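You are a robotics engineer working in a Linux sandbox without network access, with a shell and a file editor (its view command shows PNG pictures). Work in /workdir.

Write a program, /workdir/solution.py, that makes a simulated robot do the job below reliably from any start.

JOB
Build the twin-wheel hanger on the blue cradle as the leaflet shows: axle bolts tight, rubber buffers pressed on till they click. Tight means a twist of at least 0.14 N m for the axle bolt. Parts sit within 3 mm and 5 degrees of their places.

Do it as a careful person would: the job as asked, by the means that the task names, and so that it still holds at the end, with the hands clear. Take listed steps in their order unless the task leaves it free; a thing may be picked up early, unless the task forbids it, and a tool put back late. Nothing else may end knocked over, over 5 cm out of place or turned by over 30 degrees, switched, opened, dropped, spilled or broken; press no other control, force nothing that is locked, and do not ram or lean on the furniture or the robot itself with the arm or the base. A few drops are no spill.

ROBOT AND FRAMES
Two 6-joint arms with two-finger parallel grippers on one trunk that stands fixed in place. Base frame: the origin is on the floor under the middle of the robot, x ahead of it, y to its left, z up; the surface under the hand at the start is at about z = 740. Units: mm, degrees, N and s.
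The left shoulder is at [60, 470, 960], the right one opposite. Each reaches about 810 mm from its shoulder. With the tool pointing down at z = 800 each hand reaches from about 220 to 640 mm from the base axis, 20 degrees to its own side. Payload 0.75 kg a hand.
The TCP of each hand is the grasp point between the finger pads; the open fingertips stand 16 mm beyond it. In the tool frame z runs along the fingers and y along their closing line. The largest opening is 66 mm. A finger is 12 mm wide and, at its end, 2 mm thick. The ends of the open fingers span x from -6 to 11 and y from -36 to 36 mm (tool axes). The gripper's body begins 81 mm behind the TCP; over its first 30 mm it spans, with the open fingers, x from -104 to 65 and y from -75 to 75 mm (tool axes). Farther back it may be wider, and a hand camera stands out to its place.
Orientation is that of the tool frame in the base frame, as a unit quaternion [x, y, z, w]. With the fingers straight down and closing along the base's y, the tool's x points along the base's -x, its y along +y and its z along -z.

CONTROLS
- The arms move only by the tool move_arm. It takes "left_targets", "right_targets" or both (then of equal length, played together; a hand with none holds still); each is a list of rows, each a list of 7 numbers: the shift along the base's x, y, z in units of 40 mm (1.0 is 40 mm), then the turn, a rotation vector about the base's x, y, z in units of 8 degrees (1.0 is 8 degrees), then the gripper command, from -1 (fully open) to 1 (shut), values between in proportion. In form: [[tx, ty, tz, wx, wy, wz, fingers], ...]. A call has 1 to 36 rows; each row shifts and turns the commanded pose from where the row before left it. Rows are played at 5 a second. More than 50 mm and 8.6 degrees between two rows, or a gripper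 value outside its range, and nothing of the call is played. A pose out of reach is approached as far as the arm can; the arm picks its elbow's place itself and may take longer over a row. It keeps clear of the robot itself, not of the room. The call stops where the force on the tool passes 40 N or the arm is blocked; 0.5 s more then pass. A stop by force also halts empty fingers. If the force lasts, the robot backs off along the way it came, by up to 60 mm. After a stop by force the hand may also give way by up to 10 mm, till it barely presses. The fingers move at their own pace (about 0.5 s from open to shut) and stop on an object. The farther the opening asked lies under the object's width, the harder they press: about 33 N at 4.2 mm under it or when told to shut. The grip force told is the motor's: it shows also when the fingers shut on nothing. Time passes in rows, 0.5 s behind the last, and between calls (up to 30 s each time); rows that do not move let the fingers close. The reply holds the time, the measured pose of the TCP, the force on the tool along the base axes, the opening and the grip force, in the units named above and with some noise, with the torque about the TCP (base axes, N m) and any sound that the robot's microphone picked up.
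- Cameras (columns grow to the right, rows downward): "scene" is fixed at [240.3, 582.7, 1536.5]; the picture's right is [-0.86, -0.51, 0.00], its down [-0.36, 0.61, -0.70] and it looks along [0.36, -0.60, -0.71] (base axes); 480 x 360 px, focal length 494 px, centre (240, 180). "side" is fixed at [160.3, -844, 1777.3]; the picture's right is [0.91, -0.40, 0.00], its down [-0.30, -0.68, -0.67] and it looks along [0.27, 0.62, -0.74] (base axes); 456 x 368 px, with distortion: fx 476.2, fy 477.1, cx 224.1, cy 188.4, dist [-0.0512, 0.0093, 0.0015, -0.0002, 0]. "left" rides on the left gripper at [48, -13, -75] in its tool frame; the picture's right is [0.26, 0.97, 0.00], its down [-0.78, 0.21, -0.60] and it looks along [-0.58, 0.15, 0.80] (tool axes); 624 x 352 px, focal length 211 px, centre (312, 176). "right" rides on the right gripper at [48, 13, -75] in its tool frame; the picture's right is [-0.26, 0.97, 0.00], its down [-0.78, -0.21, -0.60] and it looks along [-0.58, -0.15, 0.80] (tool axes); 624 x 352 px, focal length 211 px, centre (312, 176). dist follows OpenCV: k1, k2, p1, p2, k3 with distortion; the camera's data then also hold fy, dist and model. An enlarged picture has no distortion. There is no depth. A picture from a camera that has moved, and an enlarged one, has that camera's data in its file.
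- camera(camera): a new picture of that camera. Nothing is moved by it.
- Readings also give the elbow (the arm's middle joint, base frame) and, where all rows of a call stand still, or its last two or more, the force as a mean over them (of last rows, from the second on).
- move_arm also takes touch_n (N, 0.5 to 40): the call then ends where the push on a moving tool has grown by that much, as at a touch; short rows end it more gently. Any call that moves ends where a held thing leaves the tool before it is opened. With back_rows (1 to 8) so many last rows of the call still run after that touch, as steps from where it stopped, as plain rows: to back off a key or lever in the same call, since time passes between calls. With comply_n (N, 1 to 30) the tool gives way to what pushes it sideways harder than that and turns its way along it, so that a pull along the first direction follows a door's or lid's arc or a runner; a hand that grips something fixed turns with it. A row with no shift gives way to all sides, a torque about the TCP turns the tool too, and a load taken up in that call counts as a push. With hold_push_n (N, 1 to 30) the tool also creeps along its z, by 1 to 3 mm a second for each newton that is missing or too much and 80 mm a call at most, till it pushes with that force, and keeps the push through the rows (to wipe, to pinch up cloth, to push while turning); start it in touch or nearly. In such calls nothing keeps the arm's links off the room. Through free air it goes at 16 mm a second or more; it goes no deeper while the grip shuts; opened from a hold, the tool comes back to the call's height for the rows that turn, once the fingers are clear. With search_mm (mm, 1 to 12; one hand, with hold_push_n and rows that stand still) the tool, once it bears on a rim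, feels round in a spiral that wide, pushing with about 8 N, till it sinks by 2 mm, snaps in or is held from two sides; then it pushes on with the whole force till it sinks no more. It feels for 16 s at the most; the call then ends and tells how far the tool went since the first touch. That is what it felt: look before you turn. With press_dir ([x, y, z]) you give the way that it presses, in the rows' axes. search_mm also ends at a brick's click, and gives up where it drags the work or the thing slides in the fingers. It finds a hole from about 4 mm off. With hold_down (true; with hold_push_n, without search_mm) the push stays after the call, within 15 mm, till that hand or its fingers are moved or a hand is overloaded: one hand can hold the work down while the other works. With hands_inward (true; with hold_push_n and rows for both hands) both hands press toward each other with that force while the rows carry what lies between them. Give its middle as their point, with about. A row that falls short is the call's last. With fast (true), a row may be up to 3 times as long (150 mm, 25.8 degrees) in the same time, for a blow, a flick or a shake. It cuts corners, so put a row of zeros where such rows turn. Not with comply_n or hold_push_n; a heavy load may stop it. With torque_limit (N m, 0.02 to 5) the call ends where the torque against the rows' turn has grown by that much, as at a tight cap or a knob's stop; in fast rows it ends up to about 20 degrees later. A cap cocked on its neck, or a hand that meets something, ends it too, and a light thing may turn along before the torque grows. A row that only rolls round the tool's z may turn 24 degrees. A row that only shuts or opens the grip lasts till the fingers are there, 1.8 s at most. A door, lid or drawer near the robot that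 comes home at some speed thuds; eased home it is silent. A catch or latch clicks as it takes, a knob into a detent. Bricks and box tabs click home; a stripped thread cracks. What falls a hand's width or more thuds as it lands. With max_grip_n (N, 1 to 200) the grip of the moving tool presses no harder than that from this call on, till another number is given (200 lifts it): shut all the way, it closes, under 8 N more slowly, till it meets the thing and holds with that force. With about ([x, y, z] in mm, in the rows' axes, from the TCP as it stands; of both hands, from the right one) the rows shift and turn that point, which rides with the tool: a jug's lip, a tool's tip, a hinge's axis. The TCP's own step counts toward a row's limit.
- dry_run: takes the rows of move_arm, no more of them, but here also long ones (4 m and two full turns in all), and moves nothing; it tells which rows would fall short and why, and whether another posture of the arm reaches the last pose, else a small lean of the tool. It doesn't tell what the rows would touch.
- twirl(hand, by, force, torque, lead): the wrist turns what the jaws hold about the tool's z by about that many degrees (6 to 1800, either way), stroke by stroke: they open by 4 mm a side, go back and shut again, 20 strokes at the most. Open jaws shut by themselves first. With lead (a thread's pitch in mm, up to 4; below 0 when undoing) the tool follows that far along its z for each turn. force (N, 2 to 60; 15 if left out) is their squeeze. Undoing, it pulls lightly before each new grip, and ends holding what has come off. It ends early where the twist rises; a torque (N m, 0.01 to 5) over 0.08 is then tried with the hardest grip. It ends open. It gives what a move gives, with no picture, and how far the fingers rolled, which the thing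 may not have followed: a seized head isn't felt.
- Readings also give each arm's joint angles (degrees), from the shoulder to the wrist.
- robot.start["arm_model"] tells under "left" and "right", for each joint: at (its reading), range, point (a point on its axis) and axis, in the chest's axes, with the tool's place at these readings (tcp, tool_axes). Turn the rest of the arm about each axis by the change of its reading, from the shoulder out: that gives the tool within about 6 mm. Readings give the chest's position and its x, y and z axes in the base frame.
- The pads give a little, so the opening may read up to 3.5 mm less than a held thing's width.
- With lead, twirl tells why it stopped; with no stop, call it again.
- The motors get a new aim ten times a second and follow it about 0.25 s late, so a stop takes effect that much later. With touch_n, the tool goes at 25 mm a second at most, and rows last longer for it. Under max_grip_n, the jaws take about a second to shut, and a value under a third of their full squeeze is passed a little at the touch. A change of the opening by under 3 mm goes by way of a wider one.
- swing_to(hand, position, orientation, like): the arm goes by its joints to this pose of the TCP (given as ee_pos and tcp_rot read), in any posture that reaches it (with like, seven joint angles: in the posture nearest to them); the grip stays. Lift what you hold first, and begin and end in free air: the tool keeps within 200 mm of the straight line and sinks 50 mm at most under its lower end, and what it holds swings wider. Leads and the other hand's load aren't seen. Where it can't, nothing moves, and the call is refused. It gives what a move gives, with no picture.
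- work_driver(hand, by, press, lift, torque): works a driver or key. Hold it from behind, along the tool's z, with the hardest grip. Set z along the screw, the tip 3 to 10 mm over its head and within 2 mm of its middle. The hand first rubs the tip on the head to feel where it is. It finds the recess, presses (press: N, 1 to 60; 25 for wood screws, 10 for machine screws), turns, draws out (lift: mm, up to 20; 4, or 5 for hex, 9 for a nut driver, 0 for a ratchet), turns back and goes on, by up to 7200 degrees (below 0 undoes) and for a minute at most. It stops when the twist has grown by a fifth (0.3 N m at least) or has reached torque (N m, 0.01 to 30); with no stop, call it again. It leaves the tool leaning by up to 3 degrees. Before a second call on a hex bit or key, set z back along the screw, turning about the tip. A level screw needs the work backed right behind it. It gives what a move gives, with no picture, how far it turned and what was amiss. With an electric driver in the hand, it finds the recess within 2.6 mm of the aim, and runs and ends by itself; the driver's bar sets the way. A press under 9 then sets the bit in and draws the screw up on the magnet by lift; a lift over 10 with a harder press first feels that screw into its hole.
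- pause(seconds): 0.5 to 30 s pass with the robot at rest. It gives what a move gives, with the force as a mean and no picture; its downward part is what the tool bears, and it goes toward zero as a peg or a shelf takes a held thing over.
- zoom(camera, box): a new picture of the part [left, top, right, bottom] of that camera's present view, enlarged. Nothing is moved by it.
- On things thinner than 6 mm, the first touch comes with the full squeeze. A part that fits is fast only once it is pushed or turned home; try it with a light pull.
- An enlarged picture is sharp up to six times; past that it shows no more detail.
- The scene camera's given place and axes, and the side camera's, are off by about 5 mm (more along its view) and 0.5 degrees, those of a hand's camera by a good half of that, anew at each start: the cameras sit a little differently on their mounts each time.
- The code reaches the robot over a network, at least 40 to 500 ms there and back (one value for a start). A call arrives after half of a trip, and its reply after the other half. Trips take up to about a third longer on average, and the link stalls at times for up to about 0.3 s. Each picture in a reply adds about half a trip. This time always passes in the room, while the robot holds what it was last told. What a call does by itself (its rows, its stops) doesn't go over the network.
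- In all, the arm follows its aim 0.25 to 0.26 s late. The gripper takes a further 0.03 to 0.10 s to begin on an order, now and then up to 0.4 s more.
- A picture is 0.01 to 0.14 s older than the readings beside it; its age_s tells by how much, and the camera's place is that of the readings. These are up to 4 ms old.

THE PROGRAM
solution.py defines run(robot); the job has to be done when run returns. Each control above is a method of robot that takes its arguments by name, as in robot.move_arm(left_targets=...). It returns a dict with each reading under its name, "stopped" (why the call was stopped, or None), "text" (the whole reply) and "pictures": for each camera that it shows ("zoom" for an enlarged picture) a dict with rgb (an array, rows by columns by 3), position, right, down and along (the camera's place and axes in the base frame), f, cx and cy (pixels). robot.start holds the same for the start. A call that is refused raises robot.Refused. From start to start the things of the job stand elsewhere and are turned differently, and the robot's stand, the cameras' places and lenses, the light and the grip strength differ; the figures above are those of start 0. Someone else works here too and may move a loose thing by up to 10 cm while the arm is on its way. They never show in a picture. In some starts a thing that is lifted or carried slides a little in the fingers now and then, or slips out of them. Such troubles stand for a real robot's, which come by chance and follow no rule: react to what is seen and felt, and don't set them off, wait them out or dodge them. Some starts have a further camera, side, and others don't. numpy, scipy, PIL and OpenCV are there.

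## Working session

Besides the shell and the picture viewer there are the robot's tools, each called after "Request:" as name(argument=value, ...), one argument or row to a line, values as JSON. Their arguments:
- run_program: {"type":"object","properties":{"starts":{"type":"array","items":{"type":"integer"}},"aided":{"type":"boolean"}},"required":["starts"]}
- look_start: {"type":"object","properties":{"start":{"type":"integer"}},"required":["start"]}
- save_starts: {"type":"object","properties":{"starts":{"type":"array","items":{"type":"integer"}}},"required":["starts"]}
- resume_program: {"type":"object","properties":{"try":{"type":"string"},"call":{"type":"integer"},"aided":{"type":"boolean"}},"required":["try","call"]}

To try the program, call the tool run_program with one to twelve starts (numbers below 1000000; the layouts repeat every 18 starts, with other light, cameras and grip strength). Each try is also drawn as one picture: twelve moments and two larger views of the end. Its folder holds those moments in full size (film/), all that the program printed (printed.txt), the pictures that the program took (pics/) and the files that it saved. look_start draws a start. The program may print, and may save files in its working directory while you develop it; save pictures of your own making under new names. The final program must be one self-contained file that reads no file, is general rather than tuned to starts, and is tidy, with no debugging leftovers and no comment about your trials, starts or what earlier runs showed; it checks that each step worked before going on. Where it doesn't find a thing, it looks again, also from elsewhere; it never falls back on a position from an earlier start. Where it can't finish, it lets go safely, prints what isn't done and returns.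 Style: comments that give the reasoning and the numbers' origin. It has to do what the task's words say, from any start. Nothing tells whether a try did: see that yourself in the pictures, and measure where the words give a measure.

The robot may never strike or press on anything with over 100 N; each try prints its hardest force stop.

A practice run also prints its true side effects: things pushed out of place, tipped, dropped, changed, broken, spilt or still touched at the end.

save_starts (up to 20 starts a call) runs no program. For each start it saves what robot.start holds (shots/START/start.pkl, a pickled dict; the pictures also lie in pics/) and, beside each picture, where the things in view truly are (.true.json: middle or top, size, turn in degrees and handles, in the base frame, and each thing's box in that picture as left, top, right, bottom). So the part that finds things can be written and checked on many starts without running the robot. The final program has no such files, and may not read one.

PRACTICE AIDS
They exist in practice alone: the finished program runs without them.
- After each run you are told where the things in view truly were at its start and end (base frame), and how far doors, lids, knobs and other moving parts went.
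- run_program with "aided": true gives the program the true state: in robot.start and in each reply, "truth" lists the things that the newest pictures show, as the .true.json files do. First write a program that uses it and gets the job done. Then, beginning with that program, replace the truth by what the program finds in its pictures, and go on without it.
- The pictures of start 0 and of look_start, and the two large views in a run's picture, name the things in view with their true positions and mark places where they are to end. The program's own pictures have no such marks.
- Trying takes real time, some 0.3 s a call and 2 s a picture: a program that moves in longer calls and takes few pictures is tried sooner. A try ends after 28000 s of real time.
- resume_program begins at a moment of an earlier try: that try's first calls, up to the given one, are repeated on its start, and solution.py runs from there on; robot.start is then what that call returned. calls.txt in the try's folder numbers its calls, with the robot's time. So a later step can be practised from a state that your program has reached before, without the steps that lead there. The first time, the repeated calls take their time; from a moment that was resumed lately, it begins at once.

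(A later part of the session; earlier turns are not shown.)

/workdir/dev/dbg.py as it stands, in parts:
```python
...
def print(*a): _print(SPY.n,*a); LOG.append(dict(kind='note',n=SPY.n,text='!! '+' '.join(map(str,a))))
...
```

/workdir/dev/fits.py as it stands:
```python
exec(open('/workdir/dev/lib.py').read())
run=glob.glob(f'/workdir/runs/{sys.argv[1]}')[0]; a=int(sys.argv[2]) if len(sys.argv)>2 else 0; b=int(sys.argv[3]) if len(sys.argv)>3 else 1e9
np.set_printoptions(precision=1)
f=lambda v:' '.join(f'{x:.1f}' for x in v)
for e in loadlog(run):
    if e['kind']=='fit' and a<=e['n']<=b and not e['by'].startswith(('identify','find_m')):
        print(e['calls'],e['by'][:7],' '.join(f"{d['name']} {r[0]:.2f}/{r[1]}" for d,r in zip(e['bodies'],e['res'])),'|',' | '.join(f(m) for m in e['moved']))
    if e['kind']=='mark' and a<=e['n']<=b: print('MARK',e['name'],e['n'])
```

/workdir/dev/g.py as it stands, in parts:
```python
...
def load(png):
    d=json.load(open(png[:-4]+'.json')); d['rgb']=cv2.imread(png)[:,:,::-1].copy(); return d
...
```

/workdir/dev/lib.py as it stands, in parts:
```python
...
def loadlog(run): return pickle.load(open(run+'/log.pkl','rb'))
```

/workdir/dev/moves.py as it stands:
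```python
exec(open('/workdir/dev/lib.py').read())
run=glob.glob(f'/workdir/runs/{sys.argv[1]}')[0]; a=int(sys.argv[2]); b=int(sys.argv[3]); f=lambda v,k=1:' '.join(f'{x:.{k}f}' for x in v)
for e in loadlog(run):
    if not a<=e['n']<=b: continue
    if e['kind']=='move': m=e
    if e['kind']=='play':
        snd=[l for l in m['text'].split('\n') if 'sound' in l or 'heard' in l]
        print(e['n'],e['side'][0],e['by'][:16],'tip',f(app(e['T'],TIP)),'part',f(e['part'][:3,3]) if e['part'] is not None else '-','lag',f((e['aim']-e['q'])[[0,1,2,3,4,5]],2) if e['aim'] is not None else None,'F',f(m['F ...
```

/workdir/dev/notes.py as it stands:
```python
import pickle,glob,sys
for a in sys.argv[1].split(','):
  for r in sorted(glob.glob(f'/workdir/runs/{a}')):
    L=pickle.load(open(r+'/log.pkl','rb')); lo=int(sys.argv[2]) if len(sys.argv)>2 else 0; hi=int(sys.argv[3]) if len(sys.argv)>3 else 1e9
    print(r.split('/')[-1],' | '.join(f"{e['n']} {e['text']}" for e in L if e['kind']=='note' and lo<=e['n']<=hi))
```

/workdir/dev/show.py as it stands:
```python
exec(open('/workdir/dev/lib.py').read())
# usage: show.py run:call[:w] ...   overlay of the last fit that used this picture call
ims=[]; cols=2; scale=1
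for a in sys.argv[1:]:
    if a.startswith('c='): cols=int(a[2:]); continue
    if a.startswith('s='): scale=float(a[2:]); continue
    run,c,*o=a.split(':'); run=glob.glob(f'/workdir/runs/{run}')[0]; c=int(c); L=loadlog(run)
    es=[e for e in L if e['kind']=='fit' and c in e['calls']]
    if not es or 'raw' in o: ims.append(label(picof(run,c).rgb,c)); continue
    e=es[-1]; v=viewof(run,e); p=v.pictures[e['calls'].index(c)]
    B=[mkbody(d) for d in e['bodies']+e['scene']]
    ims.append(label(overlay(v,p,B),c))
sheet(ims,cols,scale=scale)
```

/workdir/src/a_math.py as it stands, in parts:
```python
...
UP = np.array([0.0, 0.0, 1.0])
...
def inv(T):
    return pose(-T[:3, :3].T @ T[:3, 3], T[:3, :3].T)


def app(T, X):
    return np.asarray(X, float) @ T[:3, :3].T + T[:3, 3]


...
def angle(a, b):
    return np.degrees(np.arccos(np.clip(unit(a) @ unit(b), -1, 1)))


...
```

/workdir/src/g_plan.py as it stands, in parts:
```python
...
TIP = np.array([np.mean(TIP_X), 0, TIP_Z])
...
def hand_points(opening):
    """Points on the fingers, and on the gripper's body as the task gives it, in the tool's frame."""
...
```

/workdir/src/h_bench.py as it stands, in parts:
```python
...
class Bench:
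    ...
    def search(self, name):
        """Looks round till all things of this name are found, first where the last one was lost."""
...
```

```bash
cd /workdir && python3 dev/notes.py '021_start11[13],021_start12[23],021_start108' 0 200 | cut -c1-1200; ls runs/021_start111; cat dev/lib.py
```

```text
021_start111 36 frame l (-40, (1, 180)) 4.4  | 48 !! put the frame on its pins: the left arm was stopped in row 6 (left hand): the held thing left the tool; the commanded pose is now the measured one | 58 frame l (-40, (1, 180)) 5.4  | 72 !! put the frame on its pins: the left arm was stopped in row 5 (left hand): the held thing left the tool; the commanded pose is now the measured one | 83 frame l (-40, (1, 180)) 5.5  | 96 !! put the frame on its pins: the left arm was stopped in row 5 (left hand): the held thing left the tool; the commanded pose is now the measured one | 108 frame l (-40, (1, 180)) 5.6  | 123 !! put the frame on its pins: the left arm was stopped in row 5 (left hand): the held thing left the tool; the commanded pose is now the measured one | 137 frame l (-40, (1, 180)) 5.6  | 151 !! put the frame on its pins: the left arm was stopped in row 6 (left hand): the held thing left the tool; the commanded pose is now the measured one | 165 frame l (-40, (1, 180)) 5.8  | 178 !! put the frame on its pins: the left arm was stopped in row 5 (left hand): the held thing left the tool; the commanded pose is now the measured one | 190 frame l (-40, (1, 180)) 5.7 
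021_start113 53 frame l (-20, (1, 180)) 0.8  | 67 !! put the frame on its pins: the left arm was stopped in row 5 (left hand): the held thing left the tool; the commanded pose is now the measured one | 82 frame l (-20, (1, 180)) 0.8  | 95 !! put the frame on its pins: the left arm was stopped in row 4 (left hand): the held thing left the tool; the commanded pose is now the measured one | 110 frame l (-20, (1, 180)) 0.7  | 125 !! put the frame on its pins: the left arm was stopped in row 4 (left hand): the held thing left the tool; the commanded pose is now the measured one | 140 frame l (-20, (1, 180)) 0.7  | 155 !! put the frame on its pins: the left arm was stopped in row 4 (left hand): the held thing left the tool; the commanded pose is now the measured one | 170 frame l (-20, (1, 180)) 0.7  | 183 !! put the frame on its pins: the left arm was stopped in row 4 (left hand): the held thing left the tool; the commanded pose is now the measured one | 198 frame l (-20, (1, 180)) 0.7 
021_start122 28 frame l (0, (1, 0)) 0.4  | 42 !! put the frame on its pins: the left arm was stopped in row 5 (left hand): the held thing left the tool; the commanded pose is now the measured one | 54 frame l (0, (1, 0)) 0.4  | 69 !! put the frame on its pins: the left arm was stopped in row 5 (left hand): the held thing left the tool; the commanded pose is now the measured one | 79 frame l (0, (1, 0)) 0.3  | 93 !! put the frame on its pins: the left arm was stopped in row 4 (left hand): the held thing left the tool; the commanded pose is now the measured one | 103 frame l (0, (1, 0)) 0.3  | 118 !! put the frame on its pins: the left arm was stopped in row 5 (left hand): the held thing left the tool; the commanded pose is now the measured one | 129 frame l (0, (1, 0)) 0.3  | 143 !! put the frame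 on its pins: the left arm was stopped in row 4 (left hand): the held thing left the tool; the commanded pose is now the measured one | 152 frame l (0, (1, 0)) 0.3  | 167 !! put the frame on its pins: the left arm was stopped in row 5 (left hand): the held thing left the tool; the commanded pose is now the measured one | 178 frame l (0, (1, 0)) 0.3  | 191 !! put the frame on its pins: the le
021_start123 25 frame l (-10, (1, 180)) 0.6  | 40 !! put the frame on its pins: the left arm was stopped in row 6 (left hand): the held thing left the tool; the commanded pose is now the measured one | 54 frame l (-10, (1, 180)) 0.6  | 68 !! put the frame on its pins: the left arm was stopped in row 4 (left hand): the held thing left the tool; the commanded pose is now the measured one | 80 frame l (-10, (1, 180)) 0.6  | 90 !! put the frame on its pins: the left arm was stopped in row 4 (left hand): the held thing left the tool; the commanded pose is now the measured one | 100 frame l (-10, (1, 180)) 0.6  | 113 !! put the frame on its pins: the left arm was stopped in row 5 (left hand): the held thing left the tool; the commanded pose is now the measured one | 124 frame l (-10, (1, 180)) 0.6  | 138 !! put the frame on its pins: the left arm was stopped in row 5 (left hand): the held thing left the tool; the commanded pose is now the measured one | 147 frame l (-10, (1, 180)) 0.7  | 160 !! put the frame on its pins: the left arm was stopped in row 5 (left hand): the held thing left the tool; the commanded pose is now the measured one | 168 frame l (-10, (1, 180)) 0.7  | 182 !! put t
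021_start108 31 frame l (-40, (1, 180)) 4.5  | 53 !! put the frame on its pins: the frame is not to be seen in the hand | 55 !! put the frame on its pins: the left arm was stopped in row 4 (left hand): the held thing left the tool; the commanded pose is now the measured one | 118 !! put the frame on its pins: the frame is not to be found | 163 !! put the frame on its pins: the frame is not to be found
calls.txt
film
film.png
log.pkl
pics
printed.txt
solution.py
import glob as _g
for _f in sorted(_g.glob('/workdir/src/[a-y]_*.py')): exec(compile(open(_f).read(),_f,'exec'))
import json,pickle,glob,sys,time
np.set_printoptions(precision=2,suppress=True,linewidth=200)
def loadpic(png):
    d=json.load(open(png[:-4]+'.json')); d['rgb']=cv2.imread(png)[:,:,::-1].copy(); return d
def overlay(view,pic,bodies,scene=(),s=1):
    im=cv2.resize(pic.rgb,None,fx=s,fy=s,interpolation=cv2.INTER_CUBIC).copy()
    for b in bodies:
        e=Edges(view,pic,b,list(bodies)+list(scene))
        if not len(e): continue
        pl,cl=peaks(e.profile(3)); ok=((abs(pl)<1.3)&(cl>.25)).any(1)
        for (u,v),k in zip(e.uv*s,ok): cv2.circle(im,(int(u),int(v)),0 if s==1 else 1,(0,255,0) if k else (255,0,255),-1)
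    return im
def sheet(ims,cols,out='/workdir/dev/m.png',scale=1):
    w=max(i.shape[1] for i in ims);h=max(i.shape[0] for i in ims)
    M=np.zeros(((len(ims)+cols-1)//cols*h,w*cols,3),np.uint8)
    for k,i in enumerate(ims): M[k//cols*h:k//cols*h+i.shape[0],k%cols*w:k%cols*w+i.shape[1]]=i
    if scale!=1: M=cv2.resize(M,None,fx=scale,fy=scale,interpolation=cv2.INTER_AREA)
    cv2.imwrite(out,M[:,:,::-1])
def mkbody(d):
    n=d['name']
    if n=='finger':
        mkbody.k=1-getattr(mkbody,'k',1); b=make_fingers(0,np.eye(4))[mkbody.k]; b.T=d['T'].copy(); return b
    b={'cradle':make_cradle,'frame':make_frame,'board':make_board}.get(n,lambda:Part(n))(); b.T=d['T'].copy(); b.held=d.get('held',False); return b
def picof(run,call):
    return Picture(loadpic(picfile(run,call)))
@lru_cache
def _picmap(run):
    calls=[int(l.split()[0]) for l in open(run+'/calls.txt') if len(l.split())>3 and l.split()[0].isdigit() and l.split()[3] in('camera','zoom')]
    files=sorted((f for f in glob.glob(run+'/pics/*.png') if not f.split('/')[-1].startswith('000')),key=lambda f:int(f.split('/')[-1].split('_')[0]))
    return dict(zip(calls[::-1],files[::-1]))
def picfile(run,call): return _picmap(run)[call]
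def viewof(run,e):
    ps=[picof(run,c) for c in e['calls']]; v=View(ps[0],e['T'].copy()); v.pictures=ps; v.grey=e['grey']
    v.fingers=[Body('finger',f.shapes,f.hiding,T) for f,T in zip(make_fingers(0,np.eye(4)),e['fingers'])]
    for p in ps:
        if v.fingers: v.mask_fingers(p)
    return v
def crop(im,uv,r,size=200):
    u,v=map(int,uv); r=int(r); p=cv2.copyMakeBorder(im,r,r,r,r,cv2.BORDER_CONSTANT); u=min(max(u,0),im.shape[1]); v=min(max(v,0),im.shape[0])
    return cv2.resize(p[v:v+2*r,u:u+2*r],(size,size),interpolation=cv2.INTER_AREA if 2*r>size else cv2.INTER_CUBIC)
def label(im,t): 
    im=im.copy(); cv2.putText(im,str(t),(2,11),0,.4,(255,255,0),1); return im
def loadlog(run): return pickle.load(open(run+'/log.pkl','rb'))
```

```bash
cd /workdir && python3 dev/moves.py 021_start122 28 45; python3 dev/moves.py 021_start120 25 60 | head -30; python3 dev/fits.py 021_start122 28 56; sed -n 36,46p runs/021_start122/calls.txt | cut -c1-400
```

```text
29 r follow<travel tip 318.6 -469.3 987.1 part - lag -0.26 -0.93 -0.18 0.05 0.10 -0.03 F 2 0 1 Mz 0.0 w 65.9 
30 l follow<travel tip 453.6 344.9 800.9 part - lag -0.23 -0.41 -0.11 -0.18 -0.01 0.70 F 1 1 1 Mz 0.03 w 65.9 
33 l follow<descend tip 455.6 346.5 776.6 part - lag -0.38 -0.62 0.14 0.12 -0.21 -0.48 F 1 -0 0 Mz -0.03 w 39.9 
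34 l nudge<lower tip 454.5 346.3 775.2 part - lag -0.40 -0.41 -0.14 -0.12 0.01 -0.27 F 1 1 0 Mz -0.04 w 39.9 
35 l nudge<lower tip 454.0 345.8 773.5 part - lag -0.36 -0.47 -0.09 -0.14 -0.22 -0.19 F 0 1 -0 Mz -0.04 w 39.9 
36 l nudge<lower tip 454.9 345.5 772.8 part - lag -0.27 -0.39 -0.18 -0.08 -0.05 0.02 F 0 0 1 Mz -0.01 w 39.9 
37 l nudge<lower tip 455.2 345.3 771.7 part - lag -0.31 -0.40 -0.19 0.13 0.09 -0.09 F 0 0 1 Mz 0.01 w 39.9 
38 l nudge<lower tip 455.0 345.3 771.4 part - lag -0.30 -0.33 -0.23 0.24 0.14 -0.10 F 0 0 1 Mz -0.01 w 39.9 
39 l nudge<lower tip 455.2 346.9 770.2 part - lag -0.27 -0.44 -0.20 -0.29 0.13 -0.00 F 1 0 1 Mz -0.02 w 39.9 
40 l set_fingers<pick tip 455.1 346.7 770.0 part - lag -0.24 -0.46 -0.21 -0.29 0.16 0.03 F 1 1 2 Mz 0.0 w 25.8 
41 l follow<rise tip 452.7 347.0 791.5 part 409.5 373.5 774.3 lag -0.28 -2.23 -1.32 -0.04 0.44 0.49 F -0 -0 -7 Mz 0.09 w 26.0 
42 l follow<travel tip 458.5 338.9 830.8 part 413.1 361.5 813.4 lag -11.44 22.07 -39.86 -1.50 16.24 -134.98 F 2 -1 -0 Mz 0.06 w 0.0 stopped in row 5 (left hand): the held thing left the tool; the commanded pose is now the measured one
44 l set_fingers<let_ tip 458.3 339.1 831.6 part - lag -0.03 -1.47 -0.58 -0.01 -0.21 -0.02 F -1 0 0 Mz 0.0 w 12.0 
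32 r follow<travel tip 317.5 -470.3 987.3 part - lag -0.12 -0.78 -0.18 0.01 0.08 -0.18 F 2 0 -0 Mz -0.01 w 66.0 
33 l follow<travel tip 476.7 394.5 802.8 part - lag -0.24 -0.17 -0.25 0.20 0.02 -0.27 F 0 -0 1 Mz 0.01 w 66.0 
36 l follow<descend tip 478.5 395.6 777.7 part - lag -0.37 -0.34 0.13 0.51 -0.41 -0.79 F 0 0 1 Mz -0.04 w 40.0 
37 l nudge<lower tip 477.8 395.8 776.1 part - lag -0.43 -0.22 -0.09 0.46 -0.23 -0.74 F -0 -0 1 Mz -0.04 w 40.0 
38 l nudge<lower tip 477.1 395.8 773.9 part - lag -0.43 -0.28 -0.17 0.36 -0.36 -0.61 F 0 0 1 Mz 0.01 w 40.0 
39 l nudge<lower tip 478.0 394.6 773.3 part - lag -0.33 -0.28 -0.12 0.30 -0.44 -0.41 F -1 -0 2 Mz -0.01 w 40.0 
40 l nudge<lower tip 477.3 394.6 770.8 part - lag -0.29 -0.44 -0.20 0.41 -0.38 -0.29 F -1 -1 1 Mz 0.04 w 40.0 
41 l set_fingers<pick tip 477.5 394.8 770.6 part - lag -0.33 -0.48 -0.16 0.41 -0.36 -0.44 F -0 1 2 Mz 0.03 w 25.9 
42 l follow<rise tip 473.9 396.1 789.4 part 501.3 354.4 769.4 lag -0.24 -2.55 -1.27 -0.25 -0.08 0.52 F 0 0 -7 Mz 0.04 w 25.9 
43 l follow<travel tip 515.2 150.5 814.8 part 520.1 100.6 795.5 lag 0.13 -1.31 -0.69 -0.31 -0.10 0.43 F -0 -0 -5 Mz 0.0 w 25.9 
46 l follow<bring tip 519.1 153.9 795.9 part 524.9 103.8 776.3 lag 0.31 -1.06 -0.80 -0.43 -0.15 0.48 F -1 -0 -4 Mz 0.03 w 25.8 
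49 l nudge<bring tip 518.2 153.3 791.6 part 524.0 103.1 772.3 lag 0.27 -0.99 -0.90 -0.42 -0.06 0.28 F -1 0 -4 Mz -0.01 w 25.8 
50 l nudge<bring tip 517.6 152.2 788.3 part 523.1 101.9 769.1 lag 0.23 -0.97 -0.99 -0.10 0.05 -0.18 F 0 -0 -5 Mz 0.03 w 25.8 
51 l nudge<settle tip 517.2 152.8 785.9 part 522.8 102.6 766.6 lag 0.23 -1.09 -0.93 -0.06 -0.24 -0.13 F -0 0 -4 Mz 0.01 w 25.8 
52 l nudge<settle tip 517.7 153.6 784.7 part 523.3 103.4 765.5 lag 0.16 -1.33 -0.68 -0.01 -0.68 -0.23 F -2 2 -4 Mz -0.02 w 25.8 
53 l nudge<settle tip 519.2 152.7 784.5 part 525.0 102.4 765.6 lag 0.20 -1.22 -1.02 -0.32 -0.02 -0.06 F 0 -1 -4 Mz -0.04 w 25.8 
54 l nudge<settle tip 519.0 152.4 784.3 part 524.7 102.1 765.5 lag 0.17 -1.26 -0.99 -0.35 0.17 0.10 F -0 1 -5 Mz -0.02 w 25.8 
55 l nudge<lower tip 517.8 153.1 783.5 part 523.5 102.8 764.6 lag 0.15 -1.16 -0.96 -0.27 -0.10 0.01 F -2 1 -5 Mz -0.01 w 25.8 
56 l nudge<lower tip 517.3 153.2 781.5 part 523.0 103.0 762.5 lag 0.18 -1.23 -0.98 -0.34 -0.37 0.18 F -1 2 -4 Mz -0.06 w 25.8 
57 l nudge<lower tip 518.0 153.0 779.7 part 523.8 102.7 760.8 lag 0.18 -1.30 -1.00 -0.34 -0.30 0.13 F -1 1 -4 Mz -0.09 w 25.9 
58 l nudge<lower tip 518.4 152.8 779.6 part 524.1 102.5 760.8 lag 0.14 -1.22 -0.91 -0.25 -0.43 0.04 F -2 1 -4 Mz -0.09 w 25.8 
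59 l nudge<lower tip 518.6 153.1 779.5 part 524.4 102.8 760.7 lag 0.10 -1.09 -0.92 -0.26 -0.49 0.00 F -2 3 -3 Mz -0.05 w 25.8 
60 l nudge<lower tip 519.0 152.8 779.3 part 524.9 102.4 760.5 lag 0.15 -0.93 -0.99 -0.53 -0.31 0.13 F -1 2 -4 Mz -0.2 w 25.9 
MARK find the cradle 28
[31, 32] sight cradle 0.97/242 | 2.9 0.0 1.0 0.1 -0.0 -0.1
[31, 32] locate frame 0.86/541 | 0.2 1.1 3.8 1.3 -0.2 0.2 | -0.3 0.1 -0.4 -0.1 -0.1 0.0
[48] orient cradle 1.00/29 | -0.0 0.3 -0.2 0.1 0.1 0.0
36 37.8 s move_arm
37 38.6 s move_arm
38 39.4 s move_arm
39 40.2 s move_arm
40 41.4 s move_arm
41 42.6 s move_arm
42 44.0 s move_arm
43 44.8 s swing_to
44 46.2 s move_arm
45 47.0 s swing_to
46 48.0 s move_arm
```

View /workdir/runs/021_start122/film.png

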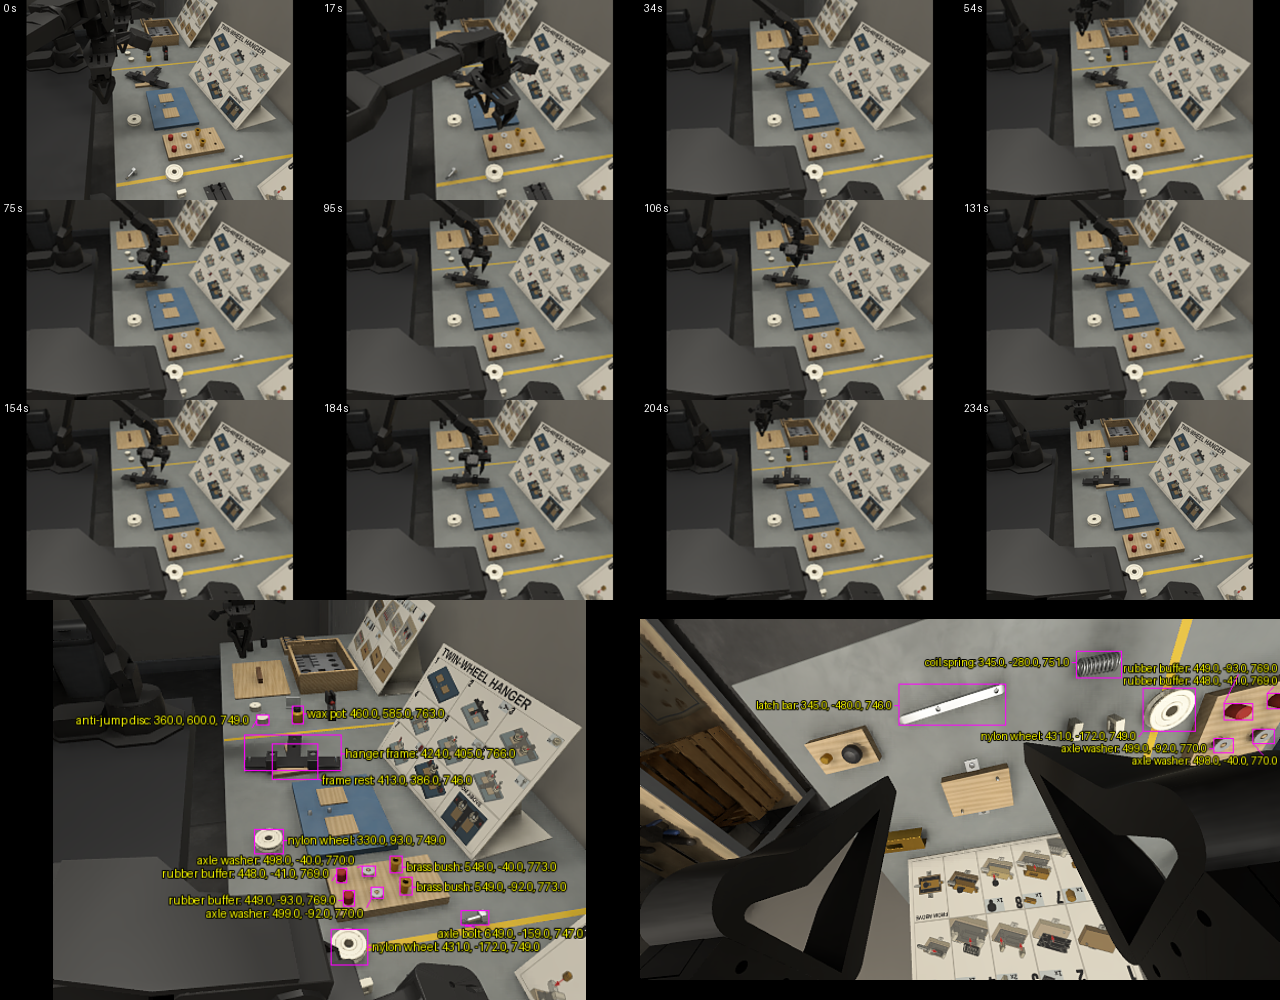

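```bash
cd /workdir && cat > /tmp/a.py <<'E'
exec(open('/workdir/dev/lib.py').read())
import re
for r in sorted(glob.glob('runs/021*')+glob.glob('runs/013*')):
    L=loadlog(r); out=[]
    for i,e in enumerate(L):
        if e['kind']=='move': m=e
        if e['kind']=='play' and e['by'].startswith('set_fingers<pick'):
            ff=re.search(e['side']+r'_finger_force: ([\d.]+)',m['text']).group(1)
            f=[x for x in L[:i] if x['kind']=='fit' and x['by']=='locate'][-1]; T=f['bodies'][0]['T']
            if f['bodies'][0]['name']!='frame': continue
            h=inv(T)@e['T']; low=app(h,hand_points(e['w'])[0])[:,2].min()
            nxt=[x for x in L[i+1:] if x['kind']=='play'][:2]; mm=[x for x in L[i+1:] if x['kind']=='move'][:2]
            out.append(f"ff{ff} w{e['w']} tip{app(h,TIP).round(1)} low{low:.1f} lean{angle(h[:3,2],-UP):.0f} roll{np.degrees(np.arcsin(h[2,1])):.1f} ->w{[x['w'] for x in nxt]} Fz{[x['F'][2] for x in mm]} M{mm[-1]['M']}")
    print(r[5:],*out[:2],sep='\n   ')
E
python3 /tmp/a.py; python3 dev/fits.py 021_start108 31 56; python3 dev/fits.py 021_start117 20 110;  python3 dev/notes.py '021_start11[467],021_start118,021_start124' 0 260 | cut -c1-900
```

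```text
MARK find the cradle 31
[35, 36] sight cradle 0.00/0 | 0.0 0.0 0.0 0.0 0.0 0.0
[35, 36] locate frame 0.82/503 | -1.0 0.6 0.1 0.7 0.1 0.4 | 0.8 -1.2 0.1 -0.2 -0.0 -0.0
[52, 53] sight cradle 0.87/161 | 1.6 -1.6 -4.1 -0.2 0.4 -0.2
[52, 53] measure frame 0.40/549 | -0.4 -0.0 2.6 -1.8 -0.3 4.3
[52, 53] measure frame 0.42/553 | -1.0 -0.0 4.1 -0.9 0.2 4.6
[23, 24] orient cradle 1.00/267 | 6.4 -5.4 -4.1 -1.3 -0.7 5.2
MARK find the cradle 35
[38, 39] sight cradle 1.00/73 | 0.1 -2.4 1.5 0.1 0.1 -0.2
[38, 39] locate frame 0.85/629 | -1.1 0.9 2.6 0.0 0.1 0.2 | -0.2 0.8 -0.9 -0.3 -0.1 0.0
[50, 51] sight cradle 0.98/145 | 2.6 -0.9 0.1 0.2 0.4 0.2
[50, 51] measure frame 0.78/694 | -0.1 0.3 1.1 4.7 0.1 1.4
[53, 54] sight cradle 0.95/152 | 1.2 -1.1 -0.2 0.1 0.3 0.1
[53, 54] measure frame 0.50/720 | -1.3 -0.9 3.2 2.5 1.8 1.9
[53, 54] measure frame 0.78/730 | -0.5 -0.3 1.7 6.9 0.7 2.6
[93, 94] sight cradle 0.64/309 | -0.4 1.0 -0.7 -0.7 -0.2 -0.1
[93, 94] locate frame 0.82/634 | -1.0 5.7 3.9 0.5 3.8 8.4 | -0.1 -0.1 -0.1 -0.0 -0.0 -0.0
[101, 102] sight cradle 0.93/283 | -0.6 -0.7 1.0 -0.1 -0.1 0.2
[101, 102] locate frame 0.82/645 | -0.1 -0.6 0.6 -0.1 -0.0 0.1 | 0.0 0.0 -0.0 0.0 -0.0 -0.0
021_start114 39 frame l (-30, (1, 180)) 15.0  | 99 !! put the frame on its pins: the frame does not go onto its pins | 101 !! put the frame on its pins: the left arm did not get where it was sent | 103 !! put the frame on its pins: the left arm did not get where it was sent | 105 !! put the frame on its pins: the left arm did not get where it was sent | 135 !! put the frame on its pins: the left arm did not get where it was sent | 139 frame l (-40, (1, 180)) 5.2  | 151 !! put the frame on its pins: the left arm did not get where it was sent | 153 !! put the frame on its pins: the left arm did not get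 where it was sent | 155 !! the left arm did not get where it was sent | 156 !! the left arm did not get where it was sent | 157 !! the left arm was stopped in row 5 (left hand): the arm was blocked; the commanded pose is now the measured one | 161 !! Not done: put the frame on its pins; slid
021_start116 52 frame l (-30, (1, 180)) 2.6  | 108 !! put the frame on its pins: the frame does not go onto its pins | 149 frame off [-0.8 -0.1 -1.6] | 168 wheel l (-40, 'top') 4.9  | 216 wheel off [ 0.8 -0.8  0.5] | 216 wheel r (-25, 'top') 1.6  | 258 wheel off [ 0.2 -0.4  0.6] | 258 bush r (-45, 'top') 5.6 
021_start117 35 frame l (-20, (1, 180)) 1.2  | 94 frame off [-2.1 11.6  1.5] | 94 !! put the frame on its pins: the frame does not sit on its pins | 99 frame l (-20, (1, 180)) 1.1  | 112 !! put the frame on its pins: the frame is not to be seen in the hand | 114 !! put the frame on its pins: the left arm was stopped in row 4 (left hand): the held thing left the tool; the commanded pose is now the measured one | 173 !! put the frame on its pins: the frame is not to be found | 218 !! put the frame on its pins: the frame is not to be found
021_start118 28 frame l (-30, (1, 180)) 2.7  | 67 frame off [-0.8  3.4  1. ] | 67 !! put the frame on its pins: the frame does not sit on its pins | 72 frame l (-35, (1, 180)) 2.8  | 116 frame off [ 0.3 -1.4 -1.7] | 116 wheel l (-30, 'top') 2.0  | 157 wheel off [-0.2  0.4  0.4] | 157 wheel r (-40, 'top') 5.7  | 202 wheel off [ 0.7 -0.2  0.3] | 202 bush r (-20, 'top') 7.5 stage | 226 bush l (-30, 'top') 2.2 
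021_start124 38 frame l (-40, (1, 180)) 5.3  | 78 frame off [-0.8  3.6  1.4] | 78 !! put the frame on its pins: the frame does not sit on its pins | 83 frame r (-20, (-1, 180)) 1.1  | 101 !! put the frame on its pins: the frame is not to be seen in the hand | 105 !! put the frame on its pins: the right arm was stopped in row 4 (right hand): the held thing left the tool; the commanded pose is now the measured one | 201 !! put the frame on its pins: the frame is not to be found | 254 !! put the frame on its pins: the frame is not to be foundTraceback (most recent call last):
  File "/tmp/a.py", line 9, in <module>
    f=[x for x in L[:i] if x['kind']=='fit' and x['by']=='locate'][-1]; T=f['bodies'][0]['T']
      ~~~~~~~~~~~~~~~~~~~~~~~~~~~~~~~~~~~~~~~~~~~~~~~~~~~~~~~~~~~~^^^^
IndexError: list index out of range
```

```bash
cd /workdir && sed -i "s/glob.glob('runs\/021\*')+glob.glob('runs\/013\*')/glob.glob('runs\/021*')/" /tmp/a.py && python3 /tmp/a.py | cut -c1-200; python3 dev/show.py 021_start108:35 021_start108:36 021_start108:52 021_start108:53 021_start117:53 021_start117:54
```

```text
021_start108
   ff27.9 w25.8 tip[-1.  49.8 21. ] low17.6 lean40 roll-0.9 ->w[25.8, 26.0] Fz[-8.3, -3.6] M[0.09, 0.09, -0.05]
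021_start110
   ff33.1 w25.8 tip[-4.8 50.5 19.1] low18.2 lean10 roll0.0 ->w[25.8, 0.0] Fz[-7.7, -0.8] M[0.0, 0.01, -0.04]
   ff32.8 w25.8 tip[-4.3 50.  19.2] low18.3 lean10 roll0.2 ->w[25.8, 0.0] Fz[-7.7, -0.2] M[-0.03, -0.05, -0.06]
021_start111
   ff20.3 w25.8 tip[-1.4 50.3 21.5] low18.4 lean39 roll-0.1 ->w[26.0, 0.0] Fz[-7.8, -0.1] M[-0.01, 0.01, 0.01]
   ff20.3 w25.8 tip[-0.3 50.8 20.4] low17.1 lean40 roll-0.4 ->w[26.0, 0.0] Fz[-6.5, 0.2] M[0.0, 0.01, -0.03]
021_start113
   ff23.7 w25.9 tip[-2.9 50.  20.1] low18.4 lean20 roll0.3 ->w[26.2, 0.0] Fz[-6.8, 0.2] M[0.03, -0.04, -0.02]
   ff24.1 w25.9 tip[-2.3 50.3 19.6] low17.8 lean20 roll0.2 ->w[25.9, 0.0] Fz[-8.0, 0.1] M[0.08, 0.03, -0.05]
021_start114
   ff26.6 w25.9 tip[-0.9 49.4 20.3] low17.8 lean30 roll-0.1 ->w[25.9, 25.9] Fz[-6.9, -4.2] M[0.31, 0.02, -0.03]
   ff26.8 w25.9 tip[-1.5 50.8 17.8] low14.5 lean40 roll-0.5 ->w[25.9, 25.9] Fz[-12.1, -9.1] M[0.14, -0.01, 0.11]
021_start116
   ff32.5 w26.0 tip[-2.5 50.4 19.4] low16.9 lean30 roll0.2 ->w[26.0, 25.7] Fz[-7.7, -5.4] M[0.14, 0.26, 0.03]
021_start117
   ff32.9 w25.9 tip[-4.9 49.9 20.1] low18.4 lean19 roll-0.2 ->w[25.8, 26.0] Fz[-7.5, -4.8] M[0.21, 0.04, -0.02]
   ff33.0 w25.9 tip[-2.7 50.  19.9] low18.2 lean20 roll-0.0 ->w[25.9, 25.8] Fz[-7.9, -0.6] M[-0.14, 0.09, -0.06]
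021_start118
   ff32.3 w25.9 tip[-2.1 49.7 20.5] low18.1 lean30 roll0.1 ->w[25.9, 25.9] Fz[-8.2, -4.7] M[0.07, 0.25, 0.05]
   ff32.4 w25.9 tip[-0.5 50.6 20.5] low17.5 lean36 roll-0.6 ->w[25.9, 25.9] Fz[-7.6, -4.4] M[0.29, 0.0, -0.01]
021_start120
   ff32.8 w25.9 tip[-5.3 50.1 18.9] low18.1 lean10 roll-0.1 ->w[25.9, 25.9] Fz[-7.1, -5.2] M[0.27, 0.03, 0.0]
021_start122
   ff26.2 w25.8 tip[-7.1 49.5 17.9] low17.8 lean1 roll-0.3 ->w[26.0, 0.0] Fz[-6.7, -0.5] M[0.0, 0.04, 0.06]
   ff26.1 w25.8 tip[-5.2 49.9 17.9] low17.8 lean0 roll0.2 ->w[26.0, 0.0] Fz[-6.3, -0.9] M[-0.04, 0.0, 0.04]
021_start123
   ff21.6 w26.0 tip[-4.3 48.2 17.2] low16.3 lean10 roll0.1 ->w[26.0, 0.0] Fz[-6.7, 1.0] M[0.03, -0.01, -0.03]
   ff22.2 w26.0 tip[-4.6 48.6 18.5] low17.7 lean9 roll0.1 ->w[26.0, 0.0] Fz[-6.9, 0.2] M[-0.01, 0.03, 0.0]
021_start124
   ff32.8 w25.8 tip[-0.2 49.3 21.4] low18.1 lean40 roll-0.4 ->w[25.8, 25.8] Fz[-7.6, -4.4] M[0.33, 0.04, -0.02]
   ff32.6 w25.8 tip[ -3.2 -50.5  19.3] low17.6 lean20 roll-0.0 ->w[26.1, 25.8] Fz[-7.9, -2.0] M[0.31, 0.01, 0.03]
```

View /workdir/dev/m.png

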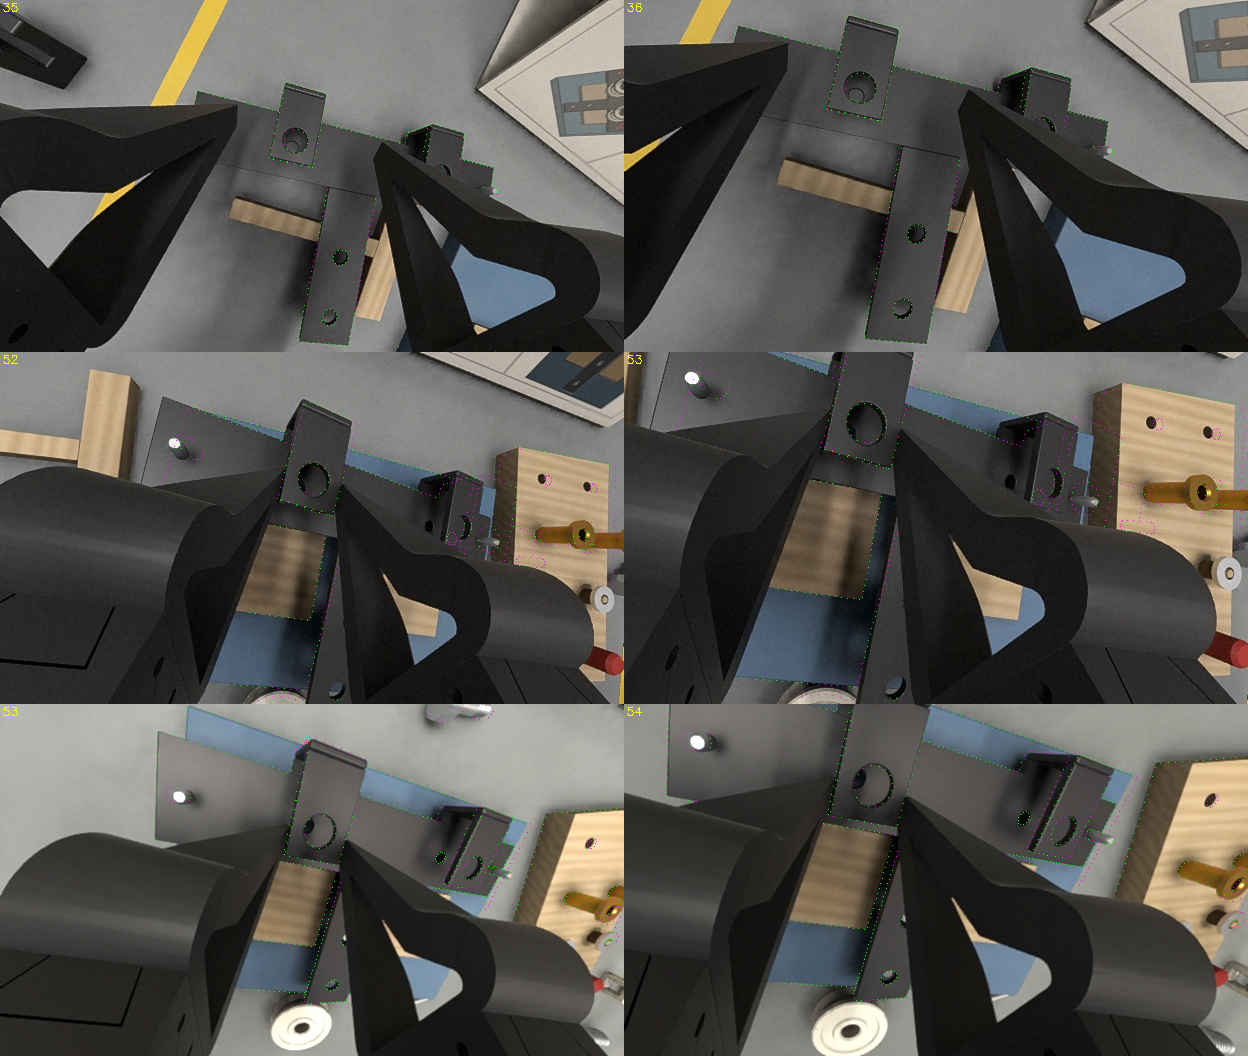

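```bash
cd /workdir && ls shots | head -30; python3 - <<'E'
import json,glob
for s in (0,1,2,6):
  f=glob.glob(f'/workdir/shots/{s}/pics/*scene*.true.json')+glob.glob(f'/workdir/shots/{s}/*scene*.true.json')
  d=json.load(open(f[0]))
  d=d if isinstance(d,list) else d.get('things',d)
  for t in d:
    if 'frame' in t['name'] or 'cradle' in t['name']: print(s,t)
E
cat dev/t9.py; python3 dev/t9.py 2>&1 | cut -c1-200
```

```text
0
1
10
11
12
13
14
15
16
17
2
3
4
5
6
7
8
9
0 {'name': 'hanger frame', 'centre': [592.0, 225.0, 767.0], 'size': [236.0, 163.0, 28.0], 'yaw': -76.0, 'tilt': 6, 'foot_top_z': [739.0, 794.0], 'box': [112, 234, 222, 351]}
1 {'name': 'hanger frame', 'centre': [495.0, 217.0, 765.0], 'size': [236.0, 163.0, 28.0], 'yaw': -2.0, 'tilt': 5, 'foot_top_z': [740.0, 791.0], 'box': [160, 103, 238, 148]}
2 {'name': 'hanger frame', 'centre': [407.0, 341.0, 765.0], 'size': [236.0, 163.0, 28.0], 'yaw': 47.0, 'tilt': 5, 'foot_top_z': [739.0, 790.0], 'box': [163, 248, 285, 338]}
6 {'name': 'hanger frame', 'centre': [525.0, 257.0, 766.0], 'size': [236.0, 163.0, 28.0], 'yaw': 94.0, 'tilt': 0, 'foot_top_z': [752.0, 779.0], 'box': [169, 96, 227, 153]}
6 {'name': 'frame rest', 'centre': [496.0, 258.0, 746.0], 'size': [110.0, 137.0, 12.0], 'yaw': -158.0, 'tilt': 0, 'foot_top_z': [740.0, 752.0], 'box': [174, 110, 222, 141]}
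from t5 import *
def d(c): return f"{c[1].side[0]}{c[2][0]}{c[2][1]}:{c[0]:.1f}" if c[1] else '--'
for n in range(18):
    t0=time.time(); arms,cr,fr,bo,P=setup(n); seat=cr.T@FRAME_SEAT
    room=Room([cr,fr,bo,*P],max(cr.p[0]+95,app(fr.T,fr.corners)[:,0].max()+12))
    a=room.reaches(arms,fr,fr.T); b=room.reaches(arms,fr,seat); c=best_carry(a,b)
    best=lambda r:{k:round(min(v[0] for kk,v in r.items() if (kk[0].side[0],*kk[1][1])==k),1) for k in sorted({(kk[0].side[0],*kk[1][1]) for kk in r})}
    print(n,cr.p[:2].round(),fr.p[:2].round(),round(heading(fr.T[:,0])),d(c),(best(a),best(b)) if c[0]>9 else '',round(time.time()-t0,1))
Traceback (most recent call last):
  File "/workdir/dev/t9.py", line 1, in <module>
    from t5 import *
  File "/workdir/dev/t5.py", line 2, in <module>
    Ls=pickle.load(open('layouts.pkl','rb'))
                   ~~~~^^^^^^^^^^^^^^^^^^^^
FileNotFoundError: [Errno 2] No such file or directory: 'layouts.pkl'
```

```bash
cd /workdir && for r in 110 111 113 114 116 117 118 120 122 123 124; do python3 dev/fits.py 021_start$r 0 70 | grep 'locate frame' | head -1 | cut -d']' -f1 | tr -d '[' | awk -v r=$r '{print "021_start" r ":" $2}'; done > /tmp/l.txt; python3 dev/show.py $(head -6 /tmp/l.txt | sed 's/$/:raw/') c=2
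```

```text
(no output)
```

View /workdir/dev/m.png

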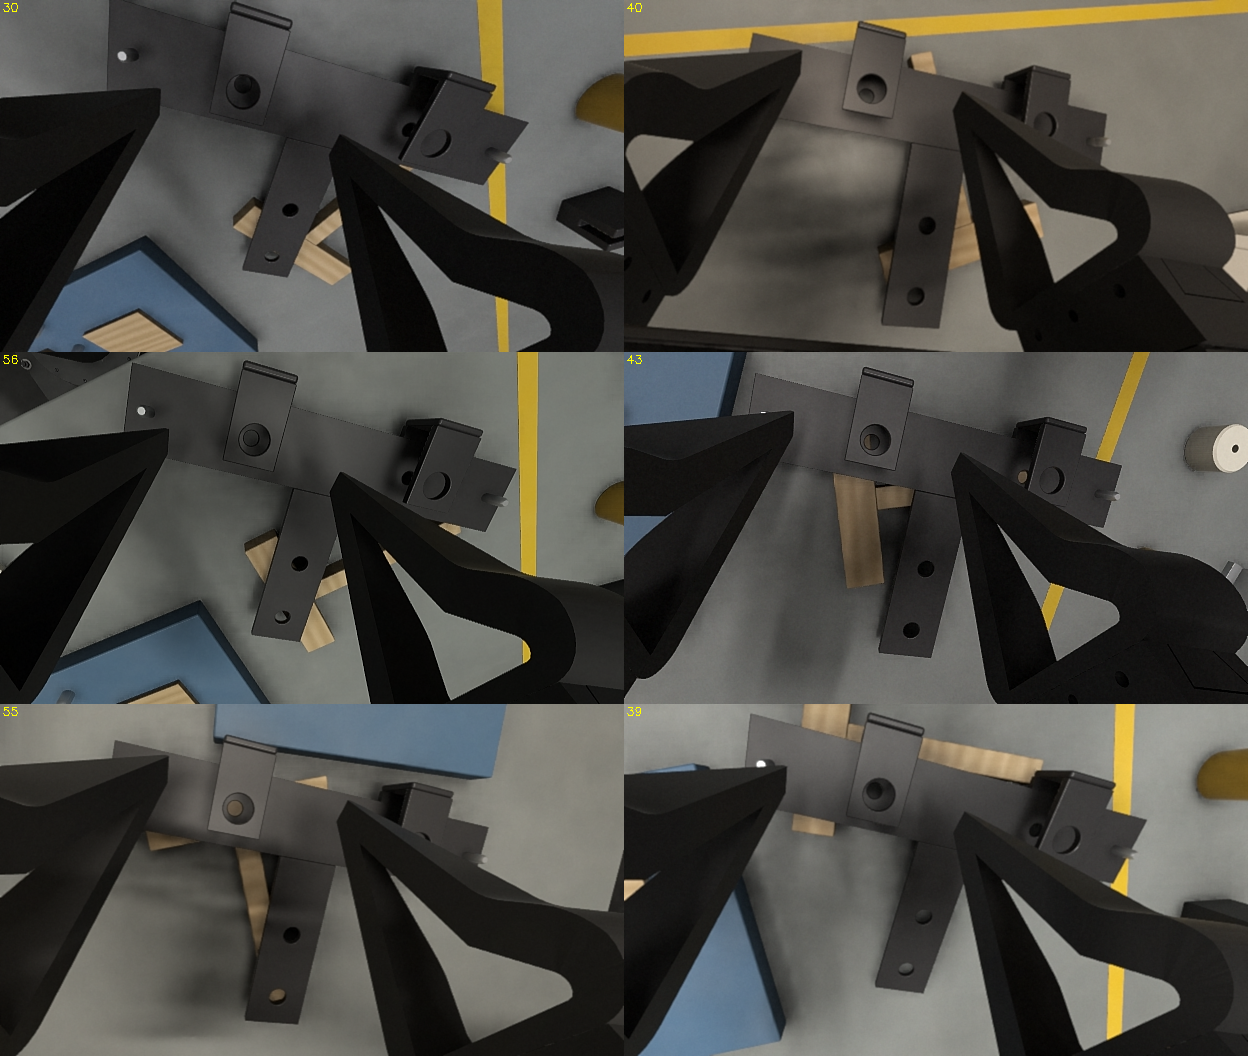

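```bash
cd /workdir/dev && cat t5.py | head -30; python3 t9.py | cut -c1-160; cat x.py
```

```text
from off import *
Ls=pickle.load(open('layouts.pkl','rb'))
def setup(n):
    R=FakeRobot(n); arms=[Arm(R,s) for s in SIDES]; T=Ls[n]['things']
    def f(name):
        r=[]
        for t in T:
            if t['name']==name and not any(norm(np.subtract(t['centre'],q['centre']))<3 for q in r): r.append(t)
        return r
    cr=make_cradle(); cr.T=pose([*Ls[n]['cradle'],BENCH]); fr=make_frame(); t=f('hanger frame')[0]
    fr.T=pose(t['centre'],rz(t['yaw']+90))@pose([48.5,0,-14])
    bo=make_board(); t=(f('axle board') or [dict(centre=[510,-240],yaw=-90)])[0]; bo.T=pose([*t['centre'][:2],BENCH],rz(t['yaw']+90)); P=[]
    for name,(x,z) in ON_BOARD.items():
        for y in BOARD_ROWS: p=Part(name); p.T=bo.T@pose([x,y,z]); P.append(p)
    for t in f('nylon wheel'): p=Part('wheel'); p.T=pose([*t['centre'][:2],BENCH]); P.append(p)
    for t in f('axle bolt'): p=Part('bolt'); p.T=pose([*t['centre'][:2],BENCH])@p.resting(80,t['yaw']-90); P.append(p)
    return arms,cr,fr,bo,P
def dd(c): return f"{c[1].side[0]}{c[2]}:{c[0]:.1f}" if c[1] else '--'
if __name__=='__main__':
  for n in map(int,sys.argv[1:]):
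    t0=time.time(); arms,cr,fr,bo,P=setup(n); out=[]
    room=Room([cr,fr,bo,*P],max(cr.p[0]+95,max(p.middle[0]+25 for p in P),fr.p[0]+60))
    seat=cr.T@FRAME_SEAT
    out.append('fr '+d(best_carry(room.reaches(arms,fr,fr.T),room.reaches(arms,fr,seat)))); fr.T=seat
    for name,z in (('wheel',4),('bush',7),('washer',31),('bolt',4),('buffer',6)):
        ps=sorted([p for p in P if p.name==name],key=lambda p:-p.p[1]); o=name[:3]
        for p,s in zip(ps,(1,-1)):
            goal=seat@pose([0,s*(STUD_Y if name=='buffer' else AXLE_Y),z])
            a=room.reaches(arms,p,p.T); b=room.reaches(arms,p,goal); c=best_carry(a,b); o+=' '+d(c)
            if c[0]>6:
0 [536.   0.] [639. 237.] 14 l-35(1, 180):4.7  0.2
1 [486.  -6.] [497. 265.] 88 l-30(1, 180):2.2  0.2
2 [494. 102.] [372. 374.] 137 l-10(1, 180):0.4  0.2
3 [486. -52.] [509. 259.] 72 l-40(1, 180):5.4  0.3
4 [432.  -6.] [504. 244.] 18 l-15(1, 180):0.9  0.3
5 [486.  54.] [336. 294.] 142 l-15(1, 180):0.7  0.2
6 [546.  -4.] [477. 254.] -176 l-30(1, 180):16.4 ({('l', -1, 0): np.float64(0.4), ('l', -1, 180): np.float64(0.1), ('l', 1, 0): np.float64(0.3), ('l', 1, 180): 
7 [438.  84.] [390. 367.] 22 l0(1, 0):0.3  0.3
8 [484.   4.] [514. 164.] -96 l-30(1, 180):2.3  0.2
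9 [432. -14.] [400. 257.] 157 l-20(1, 180):0.9  0.2
10 [544.  40.] [417. 248.] -82 l-30(1, 180):3.0  0.2
11 [482. -54.] [420. 188.] -108 l-40(1, 180):5.8  0.3
12 [484.  96.] [516. 350.] 28 l-10(1, 180):0.5  0.3
13 [488.  -4.] [443. 269.] 120 l-30(1, 180):2.1  0.2
14 [492. 152.] [417. 373.] -129 l0(1, 0):0.3  0.3
15 [490.  96.] [395. 340.] -104 l-10(1, 180):0.4  0.3
16 [490. -52.] [439. 227.] 76 l-40(1, 180):5.6  0.3
17 [446.  54.] [397. 224.] -106 l-10(1, 180):0.4  0.3
def dev(robot): _run(robot)
```

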